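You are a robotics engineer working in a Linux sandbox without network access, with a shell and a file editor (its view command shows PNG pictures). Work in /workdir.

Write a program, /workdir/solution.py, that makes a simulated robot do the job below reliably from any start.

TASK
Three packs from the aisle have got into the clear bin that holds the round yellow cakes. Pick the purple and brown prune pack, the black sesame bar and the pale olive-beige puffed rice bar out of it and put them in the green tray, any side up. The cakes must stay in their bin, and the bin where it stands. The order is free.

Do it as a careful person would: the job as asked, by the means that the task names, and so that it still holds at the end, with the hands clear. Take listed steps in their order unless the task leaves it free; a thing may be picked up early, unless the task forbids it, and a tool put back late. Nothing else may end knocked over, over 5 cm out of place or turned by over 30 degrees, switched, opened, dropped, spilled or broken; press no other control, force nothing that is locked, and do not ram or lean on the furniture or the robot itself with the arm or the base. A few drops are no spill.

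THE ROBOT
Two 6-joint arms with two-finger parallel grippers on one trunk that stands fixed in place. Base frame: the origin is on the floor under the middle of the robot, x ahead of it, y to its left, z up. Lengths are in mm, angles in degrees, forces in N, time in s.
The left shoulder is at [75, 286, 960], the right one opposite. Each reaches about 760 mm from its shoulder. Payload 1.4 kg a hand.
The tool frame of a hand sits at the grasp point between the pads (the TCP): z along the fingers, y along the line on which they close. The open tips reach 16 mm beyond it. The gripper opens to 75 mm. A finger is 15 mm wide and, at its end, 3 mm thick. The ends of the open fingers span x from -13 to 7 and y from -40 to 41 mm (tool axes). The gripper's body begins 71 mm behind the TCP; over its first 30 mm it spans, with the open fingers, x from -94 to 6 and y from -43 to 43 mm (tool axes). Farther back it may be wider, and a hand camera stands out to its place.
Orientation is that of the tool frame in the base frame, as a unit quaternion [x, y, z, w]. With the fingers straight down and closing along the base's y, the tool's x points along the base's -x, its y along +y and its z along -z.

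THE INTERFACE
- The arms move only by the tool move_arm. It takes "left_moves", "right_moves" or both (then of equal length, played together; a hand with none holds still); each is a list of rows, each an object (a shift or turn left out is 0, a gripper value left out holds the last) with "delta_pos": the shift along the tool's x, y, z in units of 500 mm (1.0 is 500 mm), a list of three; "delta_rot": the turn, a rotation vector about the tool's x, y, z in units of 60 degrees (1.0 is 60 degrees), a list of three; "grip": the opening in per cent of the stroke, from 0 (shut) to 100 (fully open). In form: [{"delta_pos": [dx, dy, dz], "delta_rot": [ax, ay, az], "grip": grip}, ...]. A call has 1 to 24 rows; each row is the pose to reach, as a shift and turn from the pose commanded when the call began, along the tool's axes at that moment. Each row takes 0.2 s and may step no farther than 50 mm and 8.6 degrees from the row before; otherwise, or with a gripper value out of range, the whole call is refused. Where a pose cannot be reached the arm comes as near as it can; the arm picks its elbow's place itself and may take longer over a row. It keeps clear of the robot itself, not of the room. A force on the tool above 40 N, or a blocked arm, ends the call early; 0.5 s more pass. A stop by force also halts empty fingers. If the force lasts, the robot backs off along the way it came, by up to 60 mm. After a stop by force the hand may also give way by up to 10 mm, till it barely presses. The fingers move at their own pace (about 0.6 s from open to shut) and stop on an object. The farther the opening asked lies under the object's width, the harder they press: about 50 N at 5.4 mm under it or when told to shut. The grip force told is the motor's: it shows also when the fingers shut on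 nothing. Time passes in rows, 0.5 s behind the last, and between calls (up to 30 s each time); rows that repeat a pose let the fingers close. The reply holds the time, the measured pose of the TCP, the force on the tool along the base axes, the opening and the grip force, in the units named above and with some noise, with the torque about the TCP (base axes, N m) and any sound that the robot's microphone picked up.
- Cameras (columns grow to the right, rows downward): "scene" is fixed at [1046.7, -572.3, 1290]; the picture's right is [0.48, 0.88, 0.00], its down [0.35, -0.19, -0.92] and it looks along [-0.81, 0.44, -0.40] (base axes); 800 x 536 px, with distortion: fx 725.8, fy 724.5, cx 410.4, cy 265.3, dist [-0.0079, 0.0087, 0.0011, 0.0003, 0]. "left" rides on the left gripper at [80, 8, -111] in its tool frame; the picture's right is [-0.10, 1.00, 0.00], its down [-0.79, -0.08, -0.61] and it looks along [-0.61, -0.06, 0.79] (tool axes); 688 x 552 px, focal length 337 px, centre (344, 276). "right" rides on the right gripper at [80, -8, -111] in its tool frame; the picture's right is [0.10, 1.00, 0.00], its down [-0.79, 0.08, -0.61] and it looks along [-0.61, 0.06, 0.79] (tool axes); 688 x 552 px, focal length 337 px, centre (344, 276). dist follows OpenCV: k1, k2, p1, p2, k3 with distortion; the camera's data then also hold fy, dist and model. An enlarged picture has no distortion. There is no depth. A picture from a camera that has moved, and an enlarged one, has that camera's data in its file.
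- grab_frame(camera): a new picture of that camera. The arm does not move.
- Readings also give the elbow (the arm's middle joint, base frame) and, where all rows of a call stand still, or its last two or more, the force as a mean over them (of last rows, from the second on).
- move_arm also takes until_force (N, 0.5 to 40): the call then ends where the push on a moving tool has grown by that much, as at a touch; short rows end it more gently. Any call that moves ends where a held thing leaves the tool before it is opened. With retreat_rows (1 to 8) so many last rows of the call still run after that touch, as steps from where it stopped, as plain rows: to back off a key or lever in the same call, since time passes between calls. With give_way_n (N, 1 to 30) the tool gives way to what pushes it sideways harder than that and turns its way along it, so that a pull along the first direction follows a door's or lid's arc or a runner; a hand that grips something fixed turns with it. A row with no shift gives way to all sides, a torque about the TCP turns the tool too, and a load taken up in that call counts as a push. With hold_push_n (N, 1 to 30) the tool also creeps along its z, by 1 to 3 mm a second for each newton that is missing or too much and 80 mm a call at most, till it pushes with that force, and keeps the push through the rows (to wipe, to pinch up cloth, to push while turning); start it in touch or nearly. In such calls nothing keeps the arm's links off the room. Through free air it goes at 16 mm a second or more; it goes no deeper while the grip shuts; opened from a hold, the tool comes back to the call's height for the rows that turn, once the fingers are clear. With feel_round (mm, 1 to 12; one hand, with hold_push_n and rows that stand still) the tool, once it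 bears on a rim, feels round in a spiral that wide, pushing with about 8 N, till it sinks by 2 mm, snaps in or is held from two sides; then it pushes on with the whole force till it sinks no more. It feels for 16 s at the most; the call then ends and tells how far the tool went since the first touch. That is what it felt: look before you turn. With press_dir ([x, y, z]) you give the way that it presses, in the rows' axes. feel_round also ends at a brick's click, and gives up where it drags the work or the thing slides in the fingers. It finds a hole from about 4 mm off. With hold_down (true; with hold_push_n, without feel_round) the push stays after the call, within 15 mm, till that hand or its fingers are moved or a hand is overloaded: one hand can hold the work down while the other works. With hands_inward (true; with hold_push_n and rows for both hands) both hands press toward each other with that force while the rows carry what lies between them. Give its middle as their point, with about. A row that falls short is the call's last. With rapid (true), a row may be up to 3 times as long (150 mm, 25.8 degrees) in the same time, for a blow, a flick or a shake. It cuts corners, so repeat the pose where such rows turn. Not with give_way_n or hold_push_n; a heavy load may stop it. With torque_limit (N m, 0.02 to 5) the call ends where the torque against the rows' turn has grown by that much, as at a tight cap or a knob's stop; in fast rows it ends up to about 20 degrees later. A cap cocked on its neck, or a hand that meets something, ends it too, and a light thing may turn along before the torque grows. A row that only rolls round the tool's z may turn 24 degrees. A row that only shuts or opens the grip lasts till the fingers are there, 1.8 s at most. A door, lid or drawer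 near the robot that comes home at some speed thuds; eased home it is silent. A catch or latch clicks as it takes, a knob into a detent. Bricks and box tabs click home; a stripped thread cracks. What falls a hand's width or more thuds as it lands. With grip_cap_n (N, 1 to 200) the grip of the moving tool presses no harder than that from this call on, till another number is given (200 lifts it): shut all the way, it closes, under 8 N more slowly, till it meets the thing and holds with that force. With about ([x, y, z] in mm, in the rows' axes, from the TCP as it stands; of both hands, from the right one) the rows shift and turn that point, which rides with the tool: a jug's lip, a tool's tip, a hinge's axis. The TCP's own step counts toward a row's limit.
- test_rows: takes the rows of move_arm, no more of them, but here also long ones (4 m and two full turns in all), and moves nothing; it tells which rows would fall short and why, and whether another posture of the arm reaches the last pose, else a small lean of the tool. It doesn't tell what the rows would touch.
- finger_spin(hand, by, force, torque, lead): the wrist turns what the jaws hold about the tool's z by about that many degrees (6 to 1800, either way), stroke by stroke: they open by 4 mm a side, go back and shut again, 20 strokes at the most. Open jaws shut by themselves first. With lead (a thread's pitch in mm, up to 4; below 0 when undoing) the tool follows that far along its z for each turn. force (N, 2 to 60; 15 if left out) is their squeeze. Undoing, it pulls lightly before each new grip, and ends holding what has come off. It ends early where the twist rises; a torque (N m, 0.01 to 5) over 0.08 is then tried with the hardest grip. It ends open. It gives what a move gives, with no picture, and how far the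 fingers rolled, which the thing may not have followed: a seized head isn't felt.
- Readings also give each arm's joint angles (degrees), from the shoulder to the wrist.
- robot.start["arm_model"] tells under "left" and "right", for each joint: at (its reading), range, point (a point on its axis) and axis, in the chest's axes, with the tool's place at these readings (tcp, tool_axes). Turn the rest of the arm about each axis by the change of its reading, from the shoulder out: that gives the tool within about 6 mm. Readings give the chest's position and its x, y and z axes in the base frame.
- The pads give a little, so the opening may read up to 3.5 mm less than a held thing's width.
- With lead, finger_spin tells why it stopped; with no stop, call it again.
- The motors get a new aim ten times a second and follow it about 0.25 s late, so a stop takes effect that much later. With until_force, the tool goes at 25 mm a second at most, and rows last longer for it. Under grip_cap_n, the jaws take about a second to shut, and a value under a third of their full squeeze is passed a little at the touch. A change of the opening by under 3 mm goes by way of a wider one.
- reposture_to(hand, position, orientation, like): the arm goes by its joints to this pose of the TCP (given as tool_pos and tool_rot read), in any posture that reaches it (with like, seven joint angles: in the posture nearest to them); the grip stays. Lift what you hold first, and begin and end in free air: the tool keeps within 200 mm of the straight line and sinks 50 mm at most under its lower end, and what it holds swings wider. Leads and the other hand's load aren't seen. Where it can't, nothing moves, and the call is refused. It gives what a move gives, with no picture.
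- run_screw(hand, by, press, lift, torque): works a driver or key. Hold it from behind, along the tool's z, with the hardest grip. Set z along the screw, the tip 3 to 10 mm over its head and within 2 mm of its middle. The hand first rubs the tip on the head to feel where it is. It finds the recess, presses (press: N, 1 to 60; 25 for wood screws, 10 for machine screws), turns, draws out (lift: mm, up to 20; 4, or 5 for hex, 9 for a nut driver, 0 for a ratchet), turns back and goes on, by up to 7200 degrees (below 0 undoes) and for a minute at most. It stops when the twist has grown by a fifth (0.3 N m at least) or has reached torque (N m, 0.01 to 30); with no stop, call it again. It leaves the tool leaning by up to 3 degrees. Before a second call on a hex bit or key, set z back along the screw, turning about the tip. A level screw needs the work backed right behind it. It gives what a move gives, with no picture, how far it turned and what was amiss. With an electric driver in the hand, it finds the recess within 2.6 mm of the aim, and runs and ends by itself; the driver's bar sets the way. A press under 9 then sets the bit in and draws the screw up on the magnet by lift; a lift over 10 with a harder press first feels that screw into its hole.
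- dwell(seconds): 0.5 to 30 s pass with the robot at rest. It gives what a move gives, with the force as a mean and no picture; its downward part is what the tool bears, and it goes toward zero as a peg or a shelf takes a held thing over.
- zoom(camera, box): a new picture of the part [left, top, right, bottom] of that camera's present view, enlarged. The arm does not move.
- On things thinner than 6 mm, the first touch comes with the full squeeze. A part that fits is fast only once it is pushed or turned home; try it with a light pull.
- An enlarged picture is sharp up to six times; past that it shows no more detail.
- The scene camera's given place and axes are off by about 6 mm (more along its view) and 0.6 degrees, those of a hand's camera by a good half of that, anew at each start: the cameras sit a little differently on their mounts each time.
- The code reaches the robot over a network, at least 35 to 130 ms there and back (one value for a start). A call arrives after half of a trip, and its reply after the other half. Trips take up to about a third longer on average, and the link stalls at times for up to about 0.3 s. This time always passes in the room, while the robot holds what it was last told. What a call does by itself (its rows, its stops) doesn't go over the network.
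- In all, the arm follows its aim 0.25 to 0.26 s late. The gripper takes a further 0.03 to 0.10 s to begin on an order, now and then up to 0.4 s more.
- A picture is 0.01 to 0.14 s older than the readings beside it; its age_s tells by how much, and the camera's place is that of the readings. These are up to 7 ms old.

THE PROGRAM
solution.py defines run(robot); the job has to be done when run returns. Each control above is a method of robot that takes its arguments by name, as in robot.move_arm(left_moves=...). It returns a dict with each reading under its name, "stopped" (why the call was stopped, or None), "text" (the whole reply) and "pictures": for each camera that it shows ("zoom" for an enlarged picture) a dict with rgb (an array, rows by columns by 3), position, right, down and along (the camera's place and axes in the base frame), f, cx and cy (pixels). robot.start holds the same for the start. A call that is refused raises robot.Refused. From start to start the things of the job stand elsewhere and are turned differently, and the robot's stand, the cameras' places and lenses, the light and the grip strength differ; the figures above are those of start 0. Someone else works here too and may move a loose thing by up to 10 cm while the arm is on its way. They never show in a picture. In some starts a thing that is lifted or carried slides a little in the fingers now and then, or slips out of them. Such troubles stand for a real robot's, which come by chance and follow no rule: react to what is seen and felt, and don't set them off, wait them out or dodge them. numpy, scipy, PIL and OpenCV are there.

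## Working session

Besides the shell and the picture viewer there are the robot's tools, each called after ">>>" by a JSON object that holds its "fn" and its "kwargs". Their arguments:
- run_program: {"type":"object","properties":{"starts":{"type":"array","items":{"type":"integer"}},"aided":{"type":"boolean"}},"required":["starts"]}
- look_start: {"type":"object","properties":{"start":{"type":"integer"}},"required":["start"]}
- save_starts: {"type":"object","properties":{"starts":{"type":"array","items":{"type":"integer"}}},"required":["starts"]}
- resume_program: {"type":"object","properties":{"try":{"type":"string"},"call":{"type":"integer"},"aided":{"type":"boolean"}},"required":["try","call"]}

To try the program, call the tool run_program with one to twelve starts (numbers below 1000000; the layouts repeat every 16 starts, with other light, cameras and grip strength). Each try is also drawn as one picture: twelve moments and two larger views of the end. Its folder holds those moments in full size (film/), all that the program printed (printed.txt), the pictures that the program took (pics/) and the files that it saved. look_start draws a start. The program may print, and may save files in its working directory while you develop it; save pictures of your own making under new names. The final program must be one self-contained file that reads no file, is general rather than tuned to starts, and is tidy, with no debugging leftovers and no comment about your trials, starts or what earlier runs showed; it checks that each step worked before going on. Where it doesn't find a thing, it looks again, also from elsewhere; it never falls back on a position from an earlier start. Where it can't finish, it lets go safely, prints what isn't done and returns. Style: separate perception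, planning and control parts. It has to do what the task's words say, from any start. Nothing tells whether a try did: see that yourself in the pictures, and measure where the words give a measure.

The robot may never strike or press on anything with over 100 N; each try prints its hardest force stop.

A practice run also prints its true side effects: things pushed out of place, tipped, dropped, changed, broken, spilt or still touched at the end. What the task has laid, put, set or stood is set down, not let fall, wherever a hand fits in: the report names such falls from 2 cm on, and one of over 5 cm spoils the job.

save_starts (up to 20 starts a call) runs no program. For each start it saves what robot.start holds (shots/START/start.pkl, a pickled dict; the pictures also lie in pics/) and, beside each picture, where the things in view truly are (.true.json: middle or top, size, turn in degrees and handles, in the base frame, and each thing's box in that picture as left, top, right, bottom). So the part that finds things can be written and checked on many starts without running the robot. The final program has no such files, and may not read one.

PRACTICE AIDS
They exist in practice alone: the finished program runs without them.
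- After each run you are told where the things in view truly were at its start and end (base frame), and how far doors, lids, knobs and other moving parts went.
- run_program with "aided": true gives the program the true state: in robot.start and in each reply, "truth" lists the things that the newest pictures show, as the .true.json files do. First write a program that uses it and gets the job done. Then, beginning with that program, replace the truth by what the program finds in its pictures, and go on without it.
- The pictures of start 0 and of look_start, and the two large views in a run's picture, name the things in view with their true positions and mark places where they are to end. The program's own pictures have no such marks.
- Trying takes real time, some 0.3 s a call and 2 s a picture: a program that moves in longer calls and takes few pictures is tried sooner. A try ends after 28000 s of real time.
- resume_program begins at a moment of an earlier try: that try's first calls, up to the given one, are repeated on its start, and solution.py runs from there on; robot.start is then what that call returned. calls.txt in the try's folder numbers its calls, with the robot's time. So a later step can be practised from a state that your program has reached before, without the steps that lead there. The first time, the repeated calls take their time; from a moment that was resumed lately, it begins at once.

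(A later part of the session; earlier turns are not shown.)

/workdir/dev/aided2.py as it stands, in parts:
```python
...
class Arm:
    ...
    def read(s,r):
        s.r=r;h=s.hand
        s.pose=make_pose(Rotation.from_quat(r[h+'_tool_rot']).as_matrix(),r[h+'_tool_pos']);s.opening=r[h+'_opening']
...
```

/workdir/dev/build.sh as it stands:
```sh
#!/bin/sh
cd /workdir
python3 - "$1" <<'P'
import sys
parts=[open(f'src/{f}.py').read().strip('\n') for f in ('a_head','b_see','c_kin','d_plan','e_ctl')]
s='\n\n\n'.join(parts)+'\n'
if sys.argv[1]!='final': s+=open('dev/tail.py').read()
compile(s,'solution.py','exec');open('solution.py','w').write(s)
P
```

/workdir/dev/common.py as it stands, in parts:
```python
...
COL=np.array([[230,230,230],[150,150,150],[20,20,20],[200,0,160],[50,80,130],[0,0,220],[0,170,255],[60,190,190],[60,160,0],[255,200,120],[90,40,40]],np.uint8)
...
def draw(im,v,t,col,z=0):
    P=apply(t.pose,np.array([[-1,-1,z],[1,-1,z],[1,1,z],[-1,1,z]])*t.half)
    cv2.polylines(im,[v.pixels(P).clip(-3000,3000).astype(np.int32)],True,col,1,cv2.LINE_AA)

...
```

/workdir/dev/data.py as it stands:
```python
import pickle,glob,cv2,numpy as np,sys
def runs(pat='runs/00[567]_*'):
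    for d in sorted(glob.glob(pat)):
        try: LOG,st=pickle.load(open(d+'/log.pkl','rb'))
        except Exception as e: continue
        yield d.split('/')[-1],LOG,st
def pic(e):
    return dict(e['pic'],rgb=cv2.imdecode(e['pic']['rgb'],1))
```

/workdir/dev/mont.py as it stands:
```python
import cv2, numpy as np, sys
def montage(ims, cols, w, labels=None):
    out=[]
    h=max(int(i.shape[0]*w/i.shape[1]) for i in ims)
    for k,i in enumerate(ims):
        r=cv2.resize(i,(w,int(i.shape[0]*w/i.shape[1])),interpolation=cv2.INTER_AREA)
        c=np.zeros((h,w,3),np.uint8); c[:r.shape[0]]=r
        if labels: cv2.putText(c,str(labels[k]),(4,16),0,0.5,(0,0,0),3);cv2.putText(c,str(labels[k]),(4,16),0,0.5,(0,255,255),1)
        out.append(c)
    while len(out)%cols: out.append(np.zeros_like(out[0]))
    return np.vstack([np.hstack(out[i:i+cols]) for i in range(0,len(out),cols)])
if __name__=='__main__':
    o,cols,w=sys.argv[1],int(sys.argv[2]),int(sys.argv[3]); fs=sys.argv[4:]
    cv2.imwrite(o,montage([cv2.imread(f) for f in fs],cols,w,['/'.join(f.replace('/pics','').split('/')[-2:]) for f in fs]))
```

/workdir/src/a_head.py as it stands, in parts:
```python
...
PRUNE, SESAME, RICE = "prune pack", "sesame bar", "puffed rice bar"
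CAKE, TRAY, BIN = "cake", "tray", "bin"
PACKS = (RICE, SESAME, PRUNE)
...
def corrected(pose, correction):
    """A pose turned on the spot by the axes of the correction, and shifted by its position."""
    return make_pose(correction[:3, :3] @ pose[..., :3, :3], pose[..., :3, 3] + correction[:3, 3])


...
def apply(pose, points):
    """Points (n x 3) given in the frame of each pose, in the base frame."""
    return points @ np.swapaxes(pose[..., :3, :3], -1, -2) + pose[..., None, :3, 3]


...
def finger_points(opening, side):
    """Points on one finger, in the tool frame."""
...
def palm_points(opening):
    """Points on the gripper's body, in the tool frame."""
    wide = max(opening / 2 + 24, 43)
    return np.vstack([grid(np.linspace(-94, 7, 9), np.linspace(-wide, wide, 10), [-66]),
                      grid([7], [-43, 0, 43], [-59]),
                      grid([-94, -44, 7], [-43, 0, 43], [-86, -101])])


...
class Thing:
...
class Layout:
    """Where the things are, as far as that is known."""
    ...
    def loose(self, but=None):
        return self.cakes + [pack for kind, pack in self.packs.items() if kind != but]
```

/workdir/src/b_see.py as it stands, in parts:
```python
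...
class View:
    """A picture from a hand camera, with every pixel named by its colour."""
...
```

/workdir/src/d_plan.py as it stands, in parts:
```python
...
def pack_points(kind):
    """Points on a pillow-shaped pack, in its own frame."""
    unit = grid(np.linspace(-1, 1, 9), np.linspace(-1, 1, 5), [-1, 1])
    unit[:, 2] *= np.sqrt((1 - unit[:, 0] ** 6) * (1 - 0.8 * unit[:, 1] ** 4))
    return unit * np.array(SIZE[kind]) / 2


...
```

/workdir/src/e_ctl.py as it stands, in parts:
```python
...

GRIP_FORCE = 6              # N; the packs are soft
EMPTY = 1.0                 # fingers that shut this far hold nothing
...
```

```bash
cd /workdir && cut -c1-330 runs/009_start0/out.txt | head -75
```

```text
  #0 0s r withdraw [235 -492 1023] lag [0 0 0] 0.0deg op 75.1
  #1 1s r cruise [290 -382 1009] lag [0 -2 -1] 0.7deg op 75.1
  #1 1s l withdraw [264 72 1022] lag [0 0 0] 0.0deg op 75.0
  #2 5s l cruise [479 180 1060] lag [-1 0 0] 1.0deg op 75.0
LOOK 0 #3 cpu0.3 corr [-0 2] -4 | tra[461 105]77 s0.99/0.9 E[5 -7]1
  #3 5s l withdraw [479 180 1056] lag [-1 -0 1] 0.8deg op 75.0
  #4 10s l cruise [291 378 1009] lag [1 -2 -1] 0.4deg op 75.0
  #4 10s r withdraw [290 -382 1009] lag [0 -2 -1] 0.7deg op 75.1
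  #5 15s r cruise [479 -182 1061] lag [-1 -2 1] 1.1deg op 75.1
LOOK 1 #6 cpu2.0 corr [-0 1] -0 | tra[461 105]77 s0.99/0.9 E[5 -7]1 | bin[565 -154]2 s0.68/0.6 E[15 6]2 | cak[677 -122]94 s0.89/0.9 E[17 8]4 | cak[471 -218]-2 s0.84/0.9 E[11 2]-2 | puf[474 -109]92 s0.62/1.0 E[9 6]2 | ses[580 -102]92 s0.64/1.0 E[11 4]2 | pru[578 -202]-90 s0.34/1.0 E[13 8]-0
MOVE right puffed rice bar grasp 18 op 67 spot 13 [454 107] 2
  #6 15s r withdraw [480 -182 1062] lag [0 -2 2] 1.2deg op 75.1
  #7 23s r cruise [482 -139 1004] lag [-3 -0 4] 0.7deg op 75.1
LOOK 2 #8 cpu0.8 corr [-1 3] 2 | tra[452 107]77 s0.99/0.9 E[-4 -5]1 | bin[554 -153]2 s0.62/0.5 E[4 7]2 | cak[667 -121]92 s0.90/1.0 E[7 9]2 | cak[463 -217]2 s0.88/1.0 E[3 3]2 | puf[465 -113]92 s0.74/1.0 E[0 2]2 | ses[572 -100]92 s0.71/1.0 E[3 6]2 | pru[569 -201]-90 s0.34/1.0 E[4 9]-0
     plan [466 -104 826] head 90 lean 20 roll -7 cost 21
  #9 26s r steer [476 -124 918] lag [1 -0 7] 1.0deg op 75.1
LOOK 3 #10 cpu0.4 corr [-1 3] 2 | tra[451 105]77 s0.99/0.9 E[-5 -7]1 | bin[553 -154]2 s0.62/0.5 E[3 6]2 | cak[666 -120]94 s0.99/0.9 E[6 10]4 | cak[461 -220]-178 s0.96/0.9 E[1 0]2 | puf[463 -111]93 s0.77/1.0 E[-2 4]3 | ses[571 -98]93 s0.70/0.9 E[2 8]3 | pru[568 -202]-90 s0.34/1.0 E[3 8]-0
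     plan [464 -114 826] head 90 lean 20 roll -7 cost 19
  #11 28s r steer [468 -125 874] lag [2 -1 6] 1.2deg op 75.1
LOOK 4 #12 cpu0.3 corr [-1 3] 2 | tra[451 105]77 s0.99/0.9 E[-5 -7]1 | bin[553 -154]2 s0.62/0.5 E[3 6]2 | cak[666 -120]94 s0.99/0.9 E[6 10]4 | cak[461 -220]-178 s0.96/0.9 E[1 0]2 | puf[462 -112]93 s0.77/1.0 E[-3 3]3 | ses[572 -98]91 s0.67/1.0 E[3 8]1 | pru[568 -202]-90 s0.34/1.0 E[3 8]-0
     plan [464 -115 827] head 91 lean 20 roll -7 cost 17
  #13 30s r steer [466 -124 864] lag [0 -1 3] 0.5deg op 75.1
  #14 31s r steer [465 -115 842] lag [2 -1 5] 0.5deg op 75.1
  #19 35s r touch_down [468 -114 831] lag [4 1 5] 1.2deg op 74.8 goal [4 1 4] 1.0deg read z 828.8
LOOK 5 #20 cpu0.3 corr [-1 3] 2 | tra[451 105]77 s0.99/0.9 E[-5 -7]1 | bin[553 -154]2 s0.62/0.5 E[3 6]2 | cak[666 -120]94 s0.99/0.9 E[6 10]4 | cak[461 -220]-178 s0.96/0.9 E[1 0]2 | puf[460 -111]90 s0.69/1.0 E[-5 4]0 | ses[568 -98]93 s0.70/0.9 E[-1 8]3 | pru[568 -202]-90 s0.34/1.0 E[3 8]-0
  #22 41s r pinch [464 -112 830] lag [0 2 4] 0.9deg op 22.0
  #23 43s r withdraw [474 -140 991] lag [-0 -0 -9] 1.5deg op 18.8
  #23 43s r withdraw [474 -140 991] lag [-0 -0 -9] 1.5deg op 18.8
  #25 55s r cruise [412 103 990] lag [-1 -1 -10] 1.2deg op 18.8
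LOOK 6 #26 cpu0.3 corr [-2 1] -7 | tra[451 128]78 s0.99/0.9 E[-5 16]2 | bin[558 -130]3 s0.62/0.5 E[7 30]3 | cak[670 -94]95 s0.99/0.9 E[10 36]5 | cak[467 -197]-177 s0.96/0.9 E[7 23]3 | ses[572 -74]94 s0.70/0.9 E[3 32]4 | pru[573 -177]-89 s0.34/1.0 E[8 33]1
     plan [447 127 827] head -15 lean 20 roll -7 cost 20
  #27 59s r steer [425 125 918] lag [-1 -0 7] 0.9deg op 18.8
LOOK 7 #28 cpu0.3 corr [-2 1] -7 | tra[450 126]78 s0.99/0.9 E[-6 14]2 | bin[558 -132]3 s0.62/0.5 E[7 28]3 | cak[670 -95]95 s0.99/0.9 E[10 35]5 | cak[467 -199]-177 s0.96/0.9 E[7 21]3 | ses[571 -75]94 s0.70/0.9 E[2 31]4 | pru[573 -179]-89 s0.34/1.0 E[8 31]1
     plan [446 125 827] head -15 lean 20 roll -7 cost 13
  #29 63s r steer [435 126 874] lag [-1 2 5] 0.4deg op 18.8
LOOK 8 #30 cpu0.3 corr [-2 1] -7 | tra[451 123]78 s0.99/0.9 E[-5 11]2 | bin[557 -135]2 s0.62/0.5 E[6 25]2 | cak[669 -100]94 s0.99/0.9 E[9 30]4 | cak[465 -202]-177 s0.96/0.9 E[5 18]3 | ses[571 -79]93 s0.70/0.9 E[2 27]3 | pru[572 -183]-89 s0.34/1.0 E[7 27]1
     plan [448 123 827] head -15 lean 20 roll -7 cost 14
  #31 66s r steer [447 123 844] lag [-1 1 7] 0.7deg op 18.8
  #36 70s r touch_down [448 125 831] lag [1 3 6] 1.1deg op 18.9 goal [1 2 4] 1.0deg read z 837.7
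  #39 74s r release [447 123 833] lag [-0 1 -1] 0.4deg op 53.8
  #40 76s r withdraw [422 118 992] lag [1 -1 -8] 0.7deg op 53.8
LOOK 9 #42 cpu0.4 corr [-2 0] -8 | tra[453 125]78 s0.99/0.9 E[-3 13]2 | bin[560 -133]3 s0.62/0.5 E[9 27]3 | cak[672 -97]95 s0.99/0.9 E[12 33]5 | cak[469 -200]-177 s0.96/0.9 E[9 20]3 | ses[574 -76]94 s0.70/0.9 E[5 30]4 | pru[575 -180]-89 s0.34/1.0 E[10 30]1 | puf[457 126]165 s0.69/1.0 E[-3 14]-0
MOVE right sesame bar grasp 4 op 75.0 spot 26 [419 68] 1
  #42 78s r withdraw [423 118 998] lag [2 -1 -2] 0.5deg op 75.0
  #44 89s r cruise [573 -106 1003] lag [-1 1 3] 0.9deg op 75.0
LOOK 10 #45 cpu0.8 corr [-0 0] -1 | tra[460 95]78 s0.99/0.9 E[4 -17]2 | bin[567 -160]2 s0.74/0.6 E[17 -0]2 | cak[679 -126]90 s0.93/1.0 E[19 4]-0 | cak[476 -230]-177 s0.96/0.9 E[16 -10]3 | ses[583 -105]93 s0.79/1.0 E[14 1]3 | pru[584 -207]-91 s0.79/0.9 E[19 3]-1 | puf[464 97]165 s0.69/1.0 E[4 -15]-0
     plan [582 -97 824] head 94 lean 21 roll 3 cost 10
  #46 92s r steer [580 -116 913] lag [-0 4 4] 0.5deg op 75.0
LOOK 11 #47 cpu0.3 corr [-0 0] -1 | tra[460 95]78 s0.99/0.9 E[4 -17]2 | bin[567 -160]2 s0.74/0.6 E[17 -0]2 | cak[679 -126]90 s0.93/1.0 E[19 4]-0 | cak[476 -230]-177 s0.96/0.9 E[16 -10]3 | ses[578 -105]91 s0.74/1.0 E[9 1]1 | pru[584 -207]-91 s0.79/0.9 E[19 3]-1 | puf[464 97]165 s0.69/1.0 E[4 -15]-0
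     plan [578 -108 822] head 91 lean 20 roll 0 cost 7
  #48 94s r steer [578 -120 870] lag [-0 1 6] 1.0deg op 75.0
LOOK 12 #49 cpu0.3 corr [-0 0] -1 | tra[460 95]78 s0.99/0.9 E[4 -17]2 | bin[567 -160]2 s0.74/0.6 E[17 -0]2 | cak[675 -125]97 s0.96/0.7 E[15 5]7 | cak[476 -230]-177 s0.96/0.9 E[16 -10]3 | ses[575 -104]91 s0.75/1.0 E[6 2]1 | pru[584 -207]-91 s0.79/0.9 E[19 3]-1 | puf[464 97]165 s0.69/1.0 E[4 -15]-0
     plan [575 -107 822] head 91 lean 20 roll 0 cost 3
  #50 96s r steer [574 -117 850] lag [-1 -2 -6] 0.9deg op 75.0
  #51 97s r steer [576 -107 838] lag [1 -2 6] 0.6deg op 75.0
  #56 100s r touch_down [576 -106 827] lag [-0 0 5] 0.8deg op 75.1 goal [0 1 5] 1.0deg read z 827.9
LOOK 13 #57 cpu0.2 corr [-0 0] -1 | tra[460 95]78 s0.99/0.9 E[4 -17]2 | bin[567 -160]2 s0.74/0.6 E[17 -0]2 | cak[676 -126]97 s0.96/0.6 E[15 3]6 | cak[476 -230]-177 s0.96/0.9 E[16 -10]3 | ses[570 -102]90 s0.74/1.0 E[1 4]-0 | pru[584 -207]-91 s0.79/0.9 E[19 3]-1 | puf[464 97]165 s0.69/1.0 E[4 -15]-0
  #59 108s r pinch [577 -106 827] lag [1 0 4] 0.7deg op 6.4
  #60 110s r withdraw [574 -132 999] lag [-1 0 -1] 0.9deg op 5.8
  #60 110s r withdraw [574 -132 999] lag [-1 0 -1] 0.9deg op 5.8
  #62 120s r cruise [389 50 993] lag [-0 -1 -7] 1.3deg op 5.7
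LOOK 14 #63 cpu0.4 corr [0 1] -9 | tra[447 134]77 s0.99/0.9 E[-9 22]1 | bin[567 -160]2 s0.74/0.6 E[17 -0]2 | cak[676 -126]97 s0.96/0.6 E[15 3]6 | cak[476 -230]-177 s0.96/0.9 E[16 -10]3 | pru[584 -207]-91 s0.79/0.9 E[20 6]-2 | puf[451 132]-13 s0.79/0.9 E[-9 20]2
     plan [416 76 822] head -13 lean 20 roll 0 cost 29
  #63 120s r withdraw [390 49 984] lag [1 -1 -7] 1.5deg op 5.7
  #64 123s r cruise [390 82 1001] lag [-0 -1 1] 0.8deg op 5.7
LOOK 15 #65 cpu0.3 corr [1 1] -8 | tra[447 137]77 s0.99/0.9 E[-9 25]1 | bin[567 -157]2 s0.74/0.6 E[17 3]2 | cak[676 -123]96 s0.96/0.6 E[15 6]6 | cak[476 -226]-177 s0.96/0.9 E[16 -6]3 | pru[584 -204]-91 s0.79/0.9 E[20 9]-2 | puf[451 136]-13 s0.79/0.9 E[-9 24]2
     plan [416 80 822] head -13 lean 20 roll 0 cost 21
  #66 126s r steer [394 86 911] lag [-2 1 4] 0.9deg op 5.7
LOOK 16 #67 cpu0.3 corr [0 2] -5 | tra[445 131]76 s0.99/0.9 E[-11 19]0 | bin[562 -164]1 s0.74/0.6 E[12 -4]1 | cak[672 -131]96 s0.96/0.6 E[11 -2]5 | cak[470 -233]-178 s0.96/0.9 E[10 -13]2 | pru[578 -211]-92 s0.79/0.9 E[14 2]-3 | puf[449 129]-13 s0.79/0.9 E[-11 17]1
     plan [414 74 822] head -14 lean 20 roll 0 cost 20
  #68 129s r steer [403 79 870] lag [-2 3 6] 0.7deg op 5.7
LOOK 17 #69 cpu0.3 corr [-1 2] -6 | tra[450 126]78 s0.99/0.9 E[-6 14]2 | bin[576 -166]3 s0.74/0.6 E[25 -6]3 | cak[684 -129]98 s0.96/0.6 E[23 -0]7 | cak[486 -237]-176 s0.96/0.9 E[26 -17]4 | pru[593 -212]-90 s0.79/0.9 E[29 1]-1 | puf[453 124]-12 s0.79/0.9 E[-7 12]3
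     plan [413 69 822] head -12 lean 20 roll 0 cost 18
  #70 132s r steer [412 68 834] lag [-2 -0 3] 0.2deg op 5.7
  #75 136s r touch_down [414 70 825] lag [0 2 5] 1.2deg op 5.8 goal [1 1 3] 1.2deg read z 830.2
```

View /workdir/runs/009_start0/film.png

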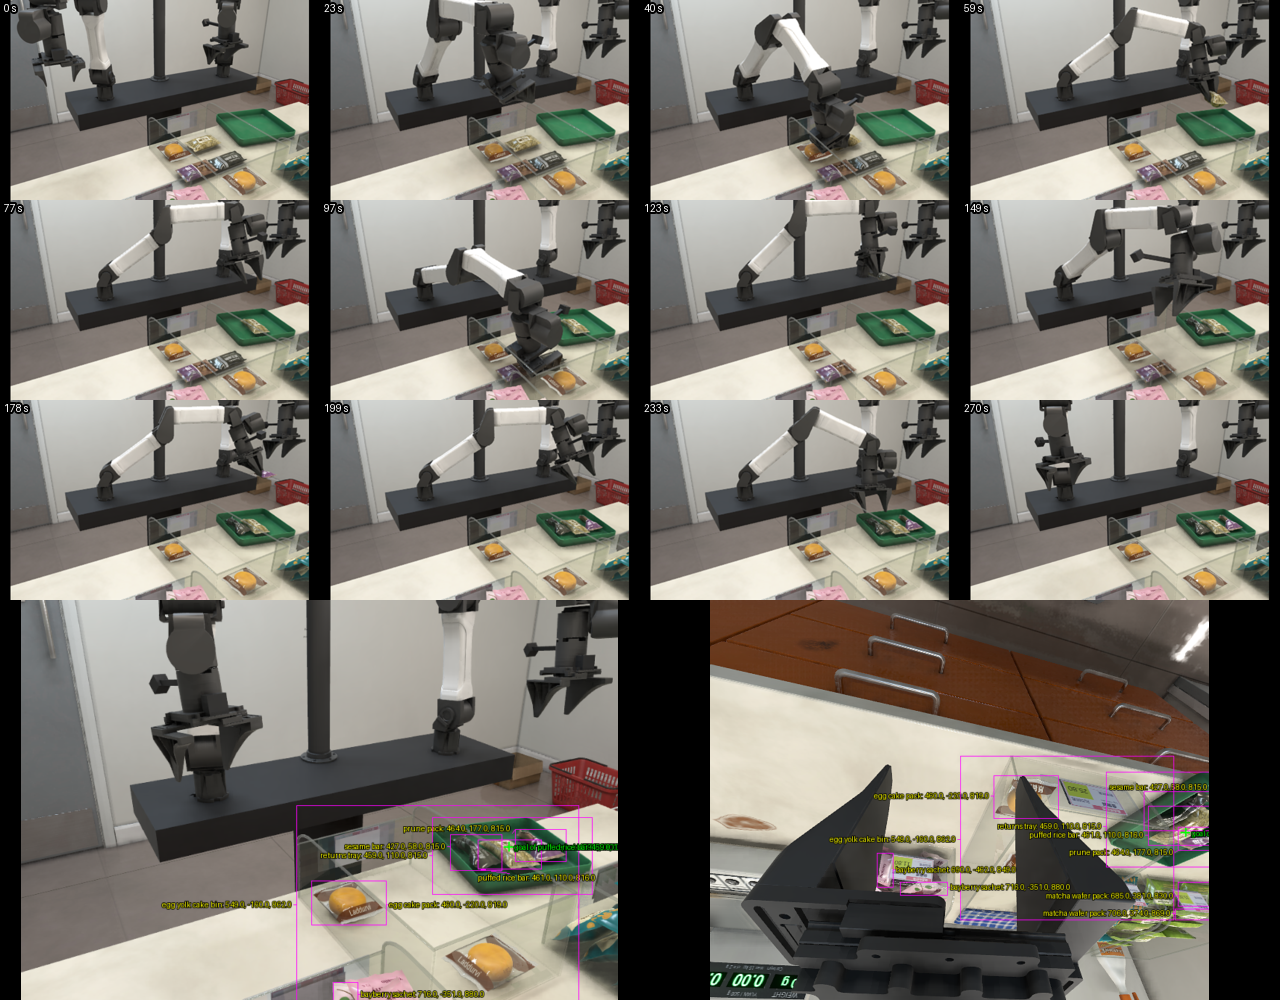

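```bash
cd /workdir && cat > dev/show.py <<'E'
# python3 dev/show.py run idx,idx,... cols w [c]  -> pics/m.jpg with overlay (c = colour classes too)
exec(open('dev/common.py').read())
def lay(d):
    L=Layout(goods=d['goods'].copy())
    for k,p,s,sh in d['things']:
        t=Thing(k,p.copy(),s,sh)
        if k==CAKE:L.cakes.append(t)
        elif k in PACKS:L.packs[k]=t
        else:L.holders[k]=t
    return L
def logview(e,after=True):
    p=pic(e);T=corrected(e['reading'],e['corr2' if after else 'corr']);o=e['opening']
    sc=[finger_points(o,-1),finger_points(o,1),palm_points(o)]
    if e['grasp']: sc.append(1.15*apply(np.linalg.inv(e['grasp'][2]),pack_points(e['grasp'][0])))
    return View(p,T@e['seat'],[apply(T,x) for x in sc]),T
def overlay(e,v=None,L=None):
    v=v or logview(e)[0];im=pic(e)['rgb'][...,::-1].copy();L=L or lay(e['after'])
    for t in L.loose(): draw(im,v,t,{CAKE:(0,140,255),RICE:(0,255,255),SESAME:(255,255,255),PRUNE:(255,0,255)}[t.kind])
    for t in L.holders.values():
        draw(im,v,t,(0,0,255),1)
        if t.kind==BIN:draw(im,v,t,(255,0,0),-1)
    return im
def load(d): return pickle.load(open(glob.glob(f'/workdir/runs/*{d}')[-1]+'/log.pkl','rb'))
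if __name__=='__main__':
    LOG,st=load(sys.argv[1]);idx=[]
    for x in sys.argv[2].split(','):
        idx+=range(*map(int,x.split(':'))) if ':' in x else [int(x)]
    ims=[];lab=[]
    for i in idx:
        if i>=len(LOG):continue
        e=LOG[i];ims.append(overlay(e));lab.append(f"{i} {e['tag']} {e['cam']}")
        if len(sys.argv)>5: ims.append(COL[logview(e)[0].colours]);lab.append('')
    cv2.imwrite('pics/m.jpg',montage(ims,int(sys.argv[3]),int(sys.argv[4]),lab))
E
cat > dev/brief.py <<'E'
# python3 dev/brief.py run first_look last_look [things]
import sys,re,glob
L=open(glob.glob(f'/workdir/runs/*{sys.argv[1]}')[-1]+'/out.txt').read().split('\n');a,b=int(sys.argv[2]),int(sys.argv[3]);keep=sys.argv[4].split(',') if len(sys.argv)>4 else ['tra','bin','puf','ses','pru']
n=0;last=''
for l in L:
    if l.startswith('LOOK'):
        n=int(l.split()[1]);p=l.split(' | ');l=' | '.join([re.sub(r' cpu\S+','',p[0])]+[x for x in p[1:] if x[:3] in keep])
    if a<=n<=b and 'withdraw' not in l: print(l)
E
python3 dev/brief.py 009_start0 29 45 tra,ses,puf,pru; python3 dev/show.py 009_start0 29:41 4 480
```

```text
LOOK 29 #126 corr [-0 2] -0 | tra[439 146]78 s0.99/0.9 E[-20 36]2 | puf[464 122]169 s0.62/0.9 E[3 12]2 | ses[430 69]160 s0.38/0.9 E[3 11]-13 | pru[443 217]-19 s0.35/1.0 E[-21 40]-4
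  #127 209s r cruise [291 -380 1010] lag [1 0 -0] 0.5deg op 74.9
  #128 214s l cruise [437 188 1060] lag [-2 2 -0] 0.7deg op 75.0
LOOK 30 #129 corr [1 2] -3 | tra[462 106]76 s0.99/0.9 E[3 -4]-0 | puf[470 104]166 s0.70/1.0 E[9 -6]-1 | ses[350 -37]88 s0.37/1.0 E[-77 -95]-85 | pru[464 174]-16 s0.26/1.0 E[-0 -3]-1
MOVE right sesame bar grasp 16 op 75.0 spot 15 [427 50] 0
  #130 222s l cruise [291 378 1009] lag [1 -2 -1] 0.4deg op 75.0
  #131 225s r cruise [339 6 1001] lag [-2 -0 1] 0.5deg op 74.9
LOOK 31 #132 corr [-2 1] 2 | tra[449 129]78 s0.99/0.9 E[-10 19]2 | puf[451 128]169 s0.76/1.0 E[-10 18]2 | ses[419 78]-5 s0.29/1.0 E[-8 20]2 | pru[513 192]-171 s0.53/0.6 E[49 15]24
     plan [391 80 826] head -22 lean 18 roll -7 cost 138
  #133 229s r cruise [368 77 1001] lag [2 -3 1] 0.7deg op 74.9
LOOK 32 #134 corr [-1 -0] -9 | tra[454 131]78 s0.99/0.9 E[-5 21]2 | puf[455 129]170 s0.74/1.0 E[-6 19]3 | ses[423 78]177 s0.40/1.0 E[-4 20]4 | pru[455 201]-21 s0.28/1.0 E[-9 24]-5
     plan [396 80 822] head -18 lean 20 roll 0 cost 77
  #135 231s r steer [374 88 911] lag [-1 -1 4] 0.6deg op 74.9
LOOK 33 #136 corr [-1 0] -5 | tra[452 128]78 s0.99/0.9 E[-7 18]2 | puf[454 128]168 s0.73/1.0 E[-7 18]1 | ses[420 75]-3 s0.38/1.0 E[-7 17]4 | pru[512 184]175 s0.44/0.6 E[48 7]10
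     plan [406 76 822] head -18 lean 20 roll 0 cost 60
  #137 233s r steer [394 82 870] lag [-2 2 6] 1.0deg op 74.9
LOOK 34 #138 corr [-1 0] -6 | tra[454 125]77 s0.99/0.9 E[-5 15]1 | puf[455 125]169 s0.74/1.0 E[-6 15]2 | ses[422 76]-10 s0.42/1.0 E[-5 18]-3 | pru[514 181]174 s0.44/0.6 E[50 4]9
     plan [407 78 822] head -10 lean 20 roll 0 cost 77
  #139 235s r steer [394 78 853] lag [-3 -1 -11] 1.6deg op 74.9
LOOK 35 #140 corr [-1 1] -7 | tra[454 125]78 s0.99/0.9 E[-5 15]2 | puf[458 124]168 s0.79/0.9 E[-3 14]1 | ses[421 74]-7 s0.43/1.0 E[-6 16]0 | pru[514 181]175 s0.44/0.6 E[50 4]10
     plan [407 77 822] head -22 lean 20 roll 0 cost 72
  #141 237s r steer [399 82 867] lag [0 0 3] 0.4deg op 74.9
LOOK 36 #142 corr [-0 1] -7 | tra[453 126]78 s0.99/0.9 E[-6 16]2 | puf[451 123]169 s0.72/0.9 E[-10 13]2 | ses[419 75]-9 s0.45/1.0 E[-8 17]-2 | pru[513 182]175 s0.44/0.6 E[49 5]10
     plan [403 79 826] head -6 lean 20 roll 7 cost 87
  #143 239s r steer [392 83 869] lag [-1 -1 1] 0.5deg op 74.9
LOOK 37 #144 corr [-1 1] -9 | tra[453 128]78 s0.99/0.9 E[-6 18]2 | puf[454 124]170 s0.75/0.9 E[-7 14]2 | ses[421 78]-9 s0.40/1.0 E[-6 20]-2 | pru[513 185]175 s0.44/0.6 E[49 8]10
     plan [394 84 826] head -6 lean 20 roll 7 cost 91
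  #145 241s r steer [384 89 867] lag [-0 -1 -1] 0.4deg op 74.9
LOOK 38 #146 corr [-0 2] -11 | tra[454 131]78 s0.99/0.9 E[-5 21]2 | puf[452 124]164 s0.74/0.9 E[-9 14]-3 | ses[421 80]-9 s0.32/1.0 E[-6 22]-2 | pru[513 188]175 s0.44/0.6 E[49 11]11
     plan [394 86 826] head -6 lean 20 roll 7 cost 88
  #147 243s r steer [385 90 863] lag [-1 -0 3] 0.4deg op 61.9
  #148 245s r steer [391 89 838] lag [-3 3 2] 0.8deg op 61.4
  #153 248s r touch_down [394 91 827] lag [-0 5 5] 1.8deg op 61.9 goal [-0 5 1] 1.6deg read z 837.8
LOOK 39 #154 corr [0 1] -11 | tra[457 128]78 s0.99/0.9 E[-2 18]2 | puf[455 121]164 s0.74/0.9 E[-7 11]-2 | ses[419 73]3 s0.31/0.9 E[-8 15]10 | pru[516 185]175 s0.44/0.6 E[52 8]10
Setback: the sesame bar is not between the fingers
LOOK 40 #157 corr [-2 0] -4 | tra[452 124]77 s0.99/0.9 E[-7 14]1 | puf[454 124]169 s0.79/1.0 E[-7 14]1 | ses[421 77]-9 s0.43/1.0 E[-6 19]-1 | pru[453 192]-15 s0.28/1.0 E[-11 15]1
  #159 262s r cruise [442 -168 1015] lag [-0 1 -5] 1.0deg op 74.7
LOOK 41 #160 corr [-1 1] 1 | tra[464 104]77 s0.99/0.9 E[5 -6]1 | puf[467 124]-9 s0.70/1.0 E[6 14]3 | ses[432 73]168 s0.33/1.0 E[5 15]-4 | pru[466 172]-15 s0.28/1.0 E[2 -5]1
  #161 265s r cruise [290 -380 1010] lag [0 -0 0] 0.6deg op 74.7
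  #162 267s l cruise [356 157 1021] lag [-1 -0 1] 0.7deg op 75.0
LOOK 42 #163 corr [2 1] -0 | tra[463 99]76 s0.99/0.9 E[4 -11]0 | puf[466 99]-13 s0.73/1.0 E[5 -11]-1 | ses[432 45]-5 s0.26/1.0 E[5 -13]2 | pru[468 169]-20 s0.25/1.0 E[4 -8]-4
  #164 270s l cruise [290 382 1010] lag [0 2 -0] 0.3deg op 75.0
t=270 calls=164 looks=43
```

View /workdir/pics/m.jpg

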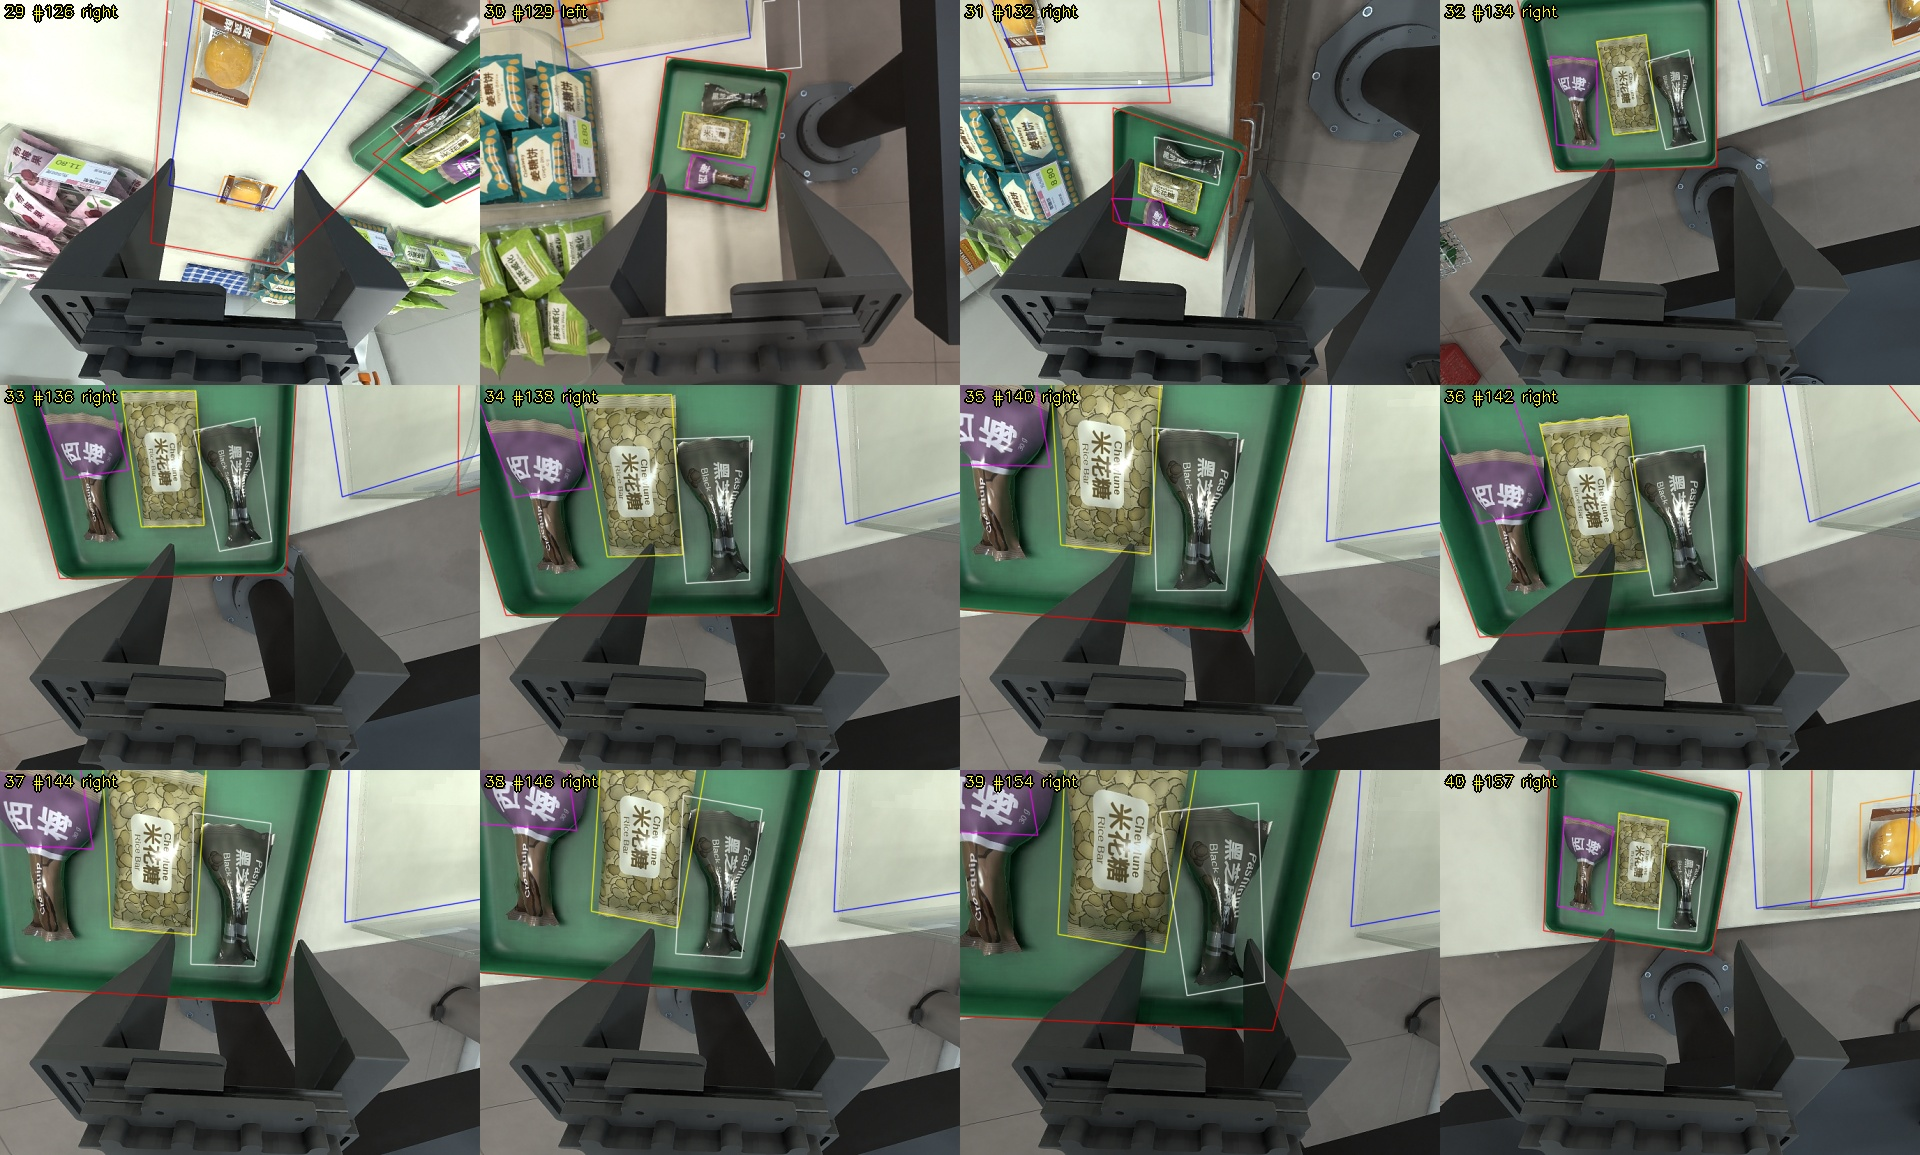

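```bash
cd /workdir && python3 dev/brief.py 009_start3 6 45 tra,bin,ses | grep -v -E "steer|cruise" | cut -c1-200; python3 dev/show.py 009_start3 6,8,9,17,18,19,20,21,22,29,30,32 4 440
```

```text
LOOK 6 #17 corr [2 2] -10 | tra[436 191]-68 s1.00/0.7 E[12 -5]2 | bin[503 -115]2 s0.65/0.7 E[3 -5]2 | ses[512 -78]90 s0.53/1.0 E[-7 -22]-0
     plan [411 -95 822] head 91 lean -14 roll -2 cost 39
  #24 53s l touch_down [412 -95 825] lag [-0 -1 6] 0.9deg op 75.0 goal [1 -0 3] 0.9deg read z 835.7
LOOK 7 #25 corr [2 2] -10 | tra[436 191]-68 s1.00/0.7 E[12 -5]2 | bin[503 -115]2 s0.65/0.7 E[3 -5]2 | ses[507 -81]92 s0.60/0.9 E[-12 -25]2
  #27 60s l pinch [414 -96 825] lag [2 -2 6] 1.0deg op 16.3
LOOK 8 #31 corr [2 6] 2 | tra[428 199]-68 s1.00/0.7 E[4 3]2 | bin[497 -106]2 s0.65/0.7 E[-3 4]2 | ses[496 -5]24 s0.28/0.9 E[-23 51]-66
     plan [386 243 822] head -159 lean -14 roll -2 cost 32
LOOK 9 #33 corr [2 6] -3 | tra[431 197]-67 s1.00/0.7 E[7 1]3 | bin[503 -108]3 s0.65/0.7 | ses[500 -6]25 s0.28/0.9 E[-19 50]-65
     plan [389 241 822] head -159 lean -14 roll -2 cost 30
LOOK 10 #35 corr [3 6] -2 | tra[430 196]-68 s1.00/0.7 E[6 0]2 | bin[501 -109]3 s0.65/0.7 | ses[499 -7]25 s0.28/0.9 E[-20 49]-65
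     plan [388 240 822] head -159 lean -14 roll -2 cost 29
  #40 86s l touch_down [392 237 831] lag [6 -2 7] 1.7deg op 8.2 goal [4 -3 8] 1.6deg read z 833.0
  #43 89s l release [387 238 829] lag [0 -2 -2] 0.6deg op 53.9
LOOK 11 #46 corr [2 6] -4 | tra[430 197]-68 s1.00/0.7 E[6 1]2 | bin[497 -109]2 s0.65/0.7 E[-3 1]2 | ses[496 -7]24 s0.28/0.9 E[-23 49]-66
MOVE right prune pack grasp 4 op 75.0 spot 3 [437 162] 0
LOOK 12 #49 corr [1 -0] 1 | tra[430 235]-68 s1.00/0.7 E[6 39]2 | bin[503 -88]2 s0.74/0.6 E[3 22]2 | ses[524 -11]95 s0.29/0.9 E[5 45]5
     plan [524 -157 824] head -87 lean 19 roll -3 cost 13
LOOK 13 #51 corr [1 -0] 1 | tra[426 237]-68 s1.00/0.7 E[2 41]2 | bin[499 -86]2 s0.74/0.6 E[-1 24]2 | ses[519 -75]177 s0.35/0.9 E[-0 -19]87
     plan [522 -156 824] head -89 lean 19 roll -3 cost 6
LOOK 14 #53 corr [1 -0] 1 | tra[425 235]-68 s1.00/0.7 E[1 39]2 | bin[498 -88]2 s0.74/0.6 E[-2 22]2 | ses[518 -77]177 s0.35/0.9 E[-1 -21]87
     plan [519 -144 824] head -88 lean 19 roll -3 cost 5
LOOK 15 #55 corr [1 -0] 1 | tra[425 237]-68 s1.00/0.7 E[1 41]2 | bin[498 -86]2 s0.74/0.6 E[-2 24]2 | ses[532 -73]-175 s0.86/0.9 E[13 -17]-85
     plan [518 -143 824] head -88 lean 19 roll -3 cost 3
  #62 115s r touch_down [518 -139 829] lag [1 3 5] 0.9deg op 74.8 goal [-0 4 5] 2.3deg read z 828.0
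LOOK 16 #63 corr [1 -0] 1 | tra[421 236]-68 s1.00/0.7 E[-3 40]2 | bin[495 -87]2 s0.74/0.6 E[-6 23]2 | ses[529 -74]-175 s0.86/0.9 E[10 -18]-85
  #65 122s r pinch [518 -140 828] lag [1 2 4] 0.7deg op 7.9
LOOK 17 #68 corr [1 1] -13 | tra[426 213]-69 s1.00/0.7 E[2 17]1 | bin[499 -110]2 s0.74/0.6 E[-2 -0]2 | ses[533 -97]-175 s0.86/0.9 E[14 -41]-85
     plan [435 180 826] head -12 lean 23 roll -9 cost 9
LOOK 18 #70 corr [0 2] -10 | tra[423 211]-68 s1.00/0.7 E[-1 15]2 | bin[497 -112]2 s0.74/0.6 E[-3 -2]2 | ses[531 -99]-175 s0.86/0.9 E[12 -43]-85
     plan [432 178 826] head -11 lean 22 roll -8 cost 3
LOOK 19 #72 corr [-1 3] -9 | tra[421 210]-68 s1.00/0.7 E[-3 14]2 | bin[495 -113]2 s0.74/0.6 E[-5 -3]2 | ses[529 -100]-175 s0.86/0.9 E[10 -44]-85
     plan [430 177 825] head -11 lean 21 roll -7 cost 2
  #78 138s r touch_down [430 178 828] lag [1 3 5] 1.3deg op 6.1 goal [-0 1 2] 1.1deg read z 836.3
  #81 140s r release [430 176 835] lag [1 1 3] 0.7deg op 52.0
LOOK 20 #84 corr [-1 2] -11 | tra[424 209]-68 s1.00/0.7 E[-2 12]2 | bin[499 -113]2 s0.74/0.6 E[-2 -3]2 | ses[517 -35]60 s0.46/0.6 E[-2 21]-30
MOVE left sesame bar grasp 47 op 75.0 spot 5 [463 263] 0
LOOK 21 #88 corr [3 2] -16 | tra[433 183]-68 s1.00/0.7 E[7 -14]2 | bin[510 -139]2 s0.71/0.6 E[9 -29]2 | ses[530 -96]92 s0.57/1.0 E[11 -40]2
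Setback: the left hand has no room at the sesame bar
LOOK 22 #91 corr [5 3] -13 | tra[420 204]-68 s1.00/0.7 E[-6 7]2 | bin[502 -123]2 s0.73/0.6 E[1 -13]2 | ses[516 -76]93 s0.66/1.0 E[-3 -20]3
MOVE left sesame bar grasp 38 op 75.0 spot 7 [459 257] 0
LOOK 23 #93 corr [5 3] -13 | tra[430 199]-68 s1.00/0.7 E[4 2]2 | bin[511 -128]2 s0.73/0.6 E[11 -18]2 | ses[524 -81]95 s0.58/1.0 E[5 -25]5
     plan [519 -65 830] head 93 lean -13 roll 14 cost 52
LOOK 24 #95 corr [5 3] -13 | tra[422 201]-68 s1.00/0.7 E[-4 4]2 | bin[504 -127]2 s0.73/0.6 E[4 -17]2 | ses[521 -82]92 s0.65/1.0 E[2 -26]2
     plan [518 -66 827] head 89 lean -18 roll 9 cost 46
LOOK 25 #97 corr [5 3] -13 | tra[422 201]-68 s1.00/0.7 E[-4 4]2 | bin[504 -127]2 s0.73/0.6 E[4 -17]2 | ses[522 -80]95 s0.72/1.0 E[3 -24]5
     plan [518 -64 828] head 92 lean -16 roll 11 cost 45
  #104 176s l touch_down [518 -64 837] lag [-0 0 10] 0.9deg op 74.7 goal [-1 -1 9] 2.0deg read z 849.4
LOOK 26 #105 corr [5 3] -13 | tra[422 201]-68 s1.00/0.7 E[-4 4]2 | bin[504 -127]2 s0.73/0.6 E[4 -17]2 | ses[516 -71]93 s0.77/1.0 E[-3 -14]3
  #107 184s l pinch [519 -65 831] lag [1 -0 4] 0.9deg op 3.9
LOOK 27 #110 corr [-0 3] -5 | tra[437 193]-68 s1.00/0.7 E[11 -4]2 | bin[521 -134]3 s0.73/0.6
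     plan [467 260 828] head 110 lean -16 roll 11 cost 21
LOOK 28 #112 corr [0 6] -8 | tra[429 191]-68 s1.00/0.7 E[3 -6]2 | bin[513 -136]3 s0.73/0.6
     plan [458 259 828] head 110 lean -16 roll 11 cost 13
LOOK 29 #114 corr [1 5] -8 | tra[429 192]-68 s1.00/0.7 E[3 -5]2 | bin[514 -135]3 s0.73/0.6
     plan [459 259 828] head 110 lean -16 roll 11 cost 8
  #121 203s l touch_down [466 258 827] lag [9 -1 6] 2.2deg op 4.2 goal [6 -2 -1] 2.0deg read z 835.3
  #124 207s l release [460 258 829] lag [3 -1 -3] 0.7deg op 48.2
LOOK 30 #127 corr [1 4] -6 | tra[433 192]-67 s1.00/0.7 E[8 -1]2 | bin[523 -133]4 s0.73/0.6 | ses[474 252]118 s0.64/1.0 E[5 -0]3
LOOK 31 #130 corr [2 2] 4 | tra[405 234]-67 s1.00/0.7 E[-20 41]2 | bin[497 -97]3 s0.75/0.8 E[-4 13]3 | ses[446 293]118 s0.64/1.0 E[-23 41]3
LOOK 32 #133 corr [-2 3] 3 | tra[424 197]-67 s1.00/0.7 E[-1 4]2 | bin[497 -97]3 s0.75/0.8 E[-4 13]3 | ses[466 257]117 s0.61/1.0 E[-3 5]1
t=232 calls=134 looks=33
```

View /workdir/pics/m.jpg

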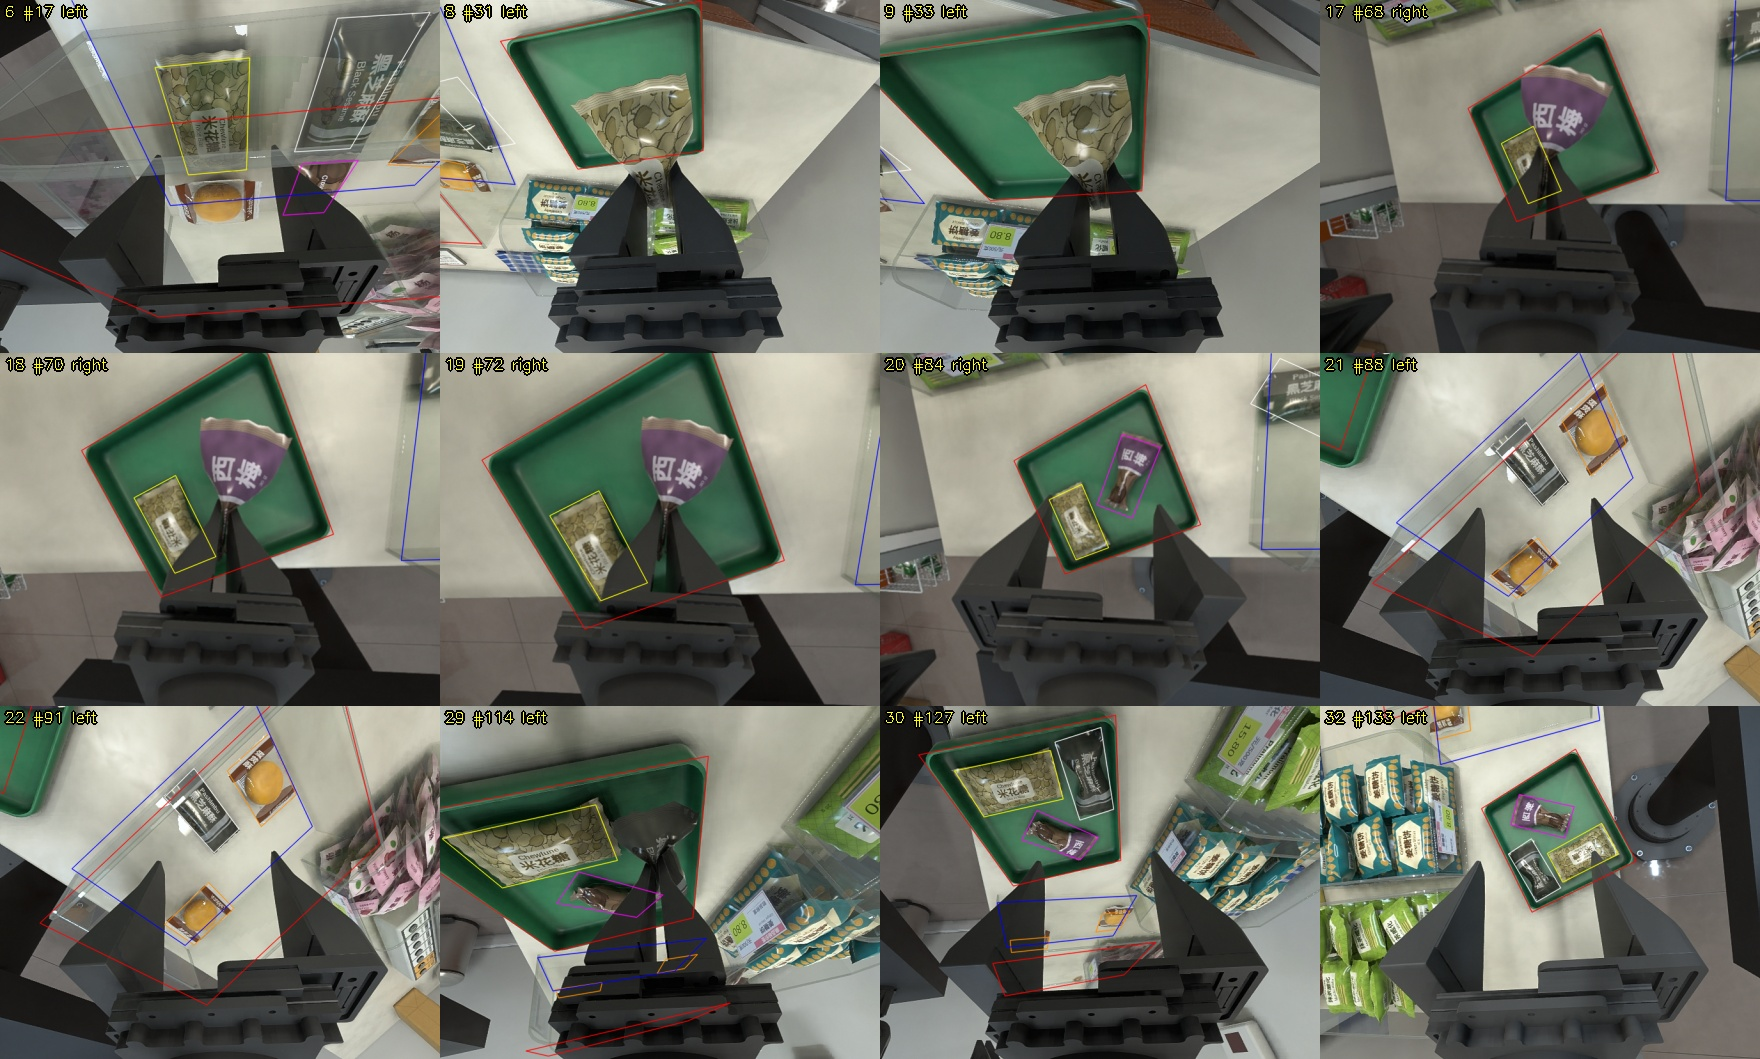

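```bash
cd /workdir && sed -i 's/^GRIP_FORCE = 6 /GRIP_FORCE = 3 /' src/e_ctl.py && dev/build.sh
```

```text
(no output)
```

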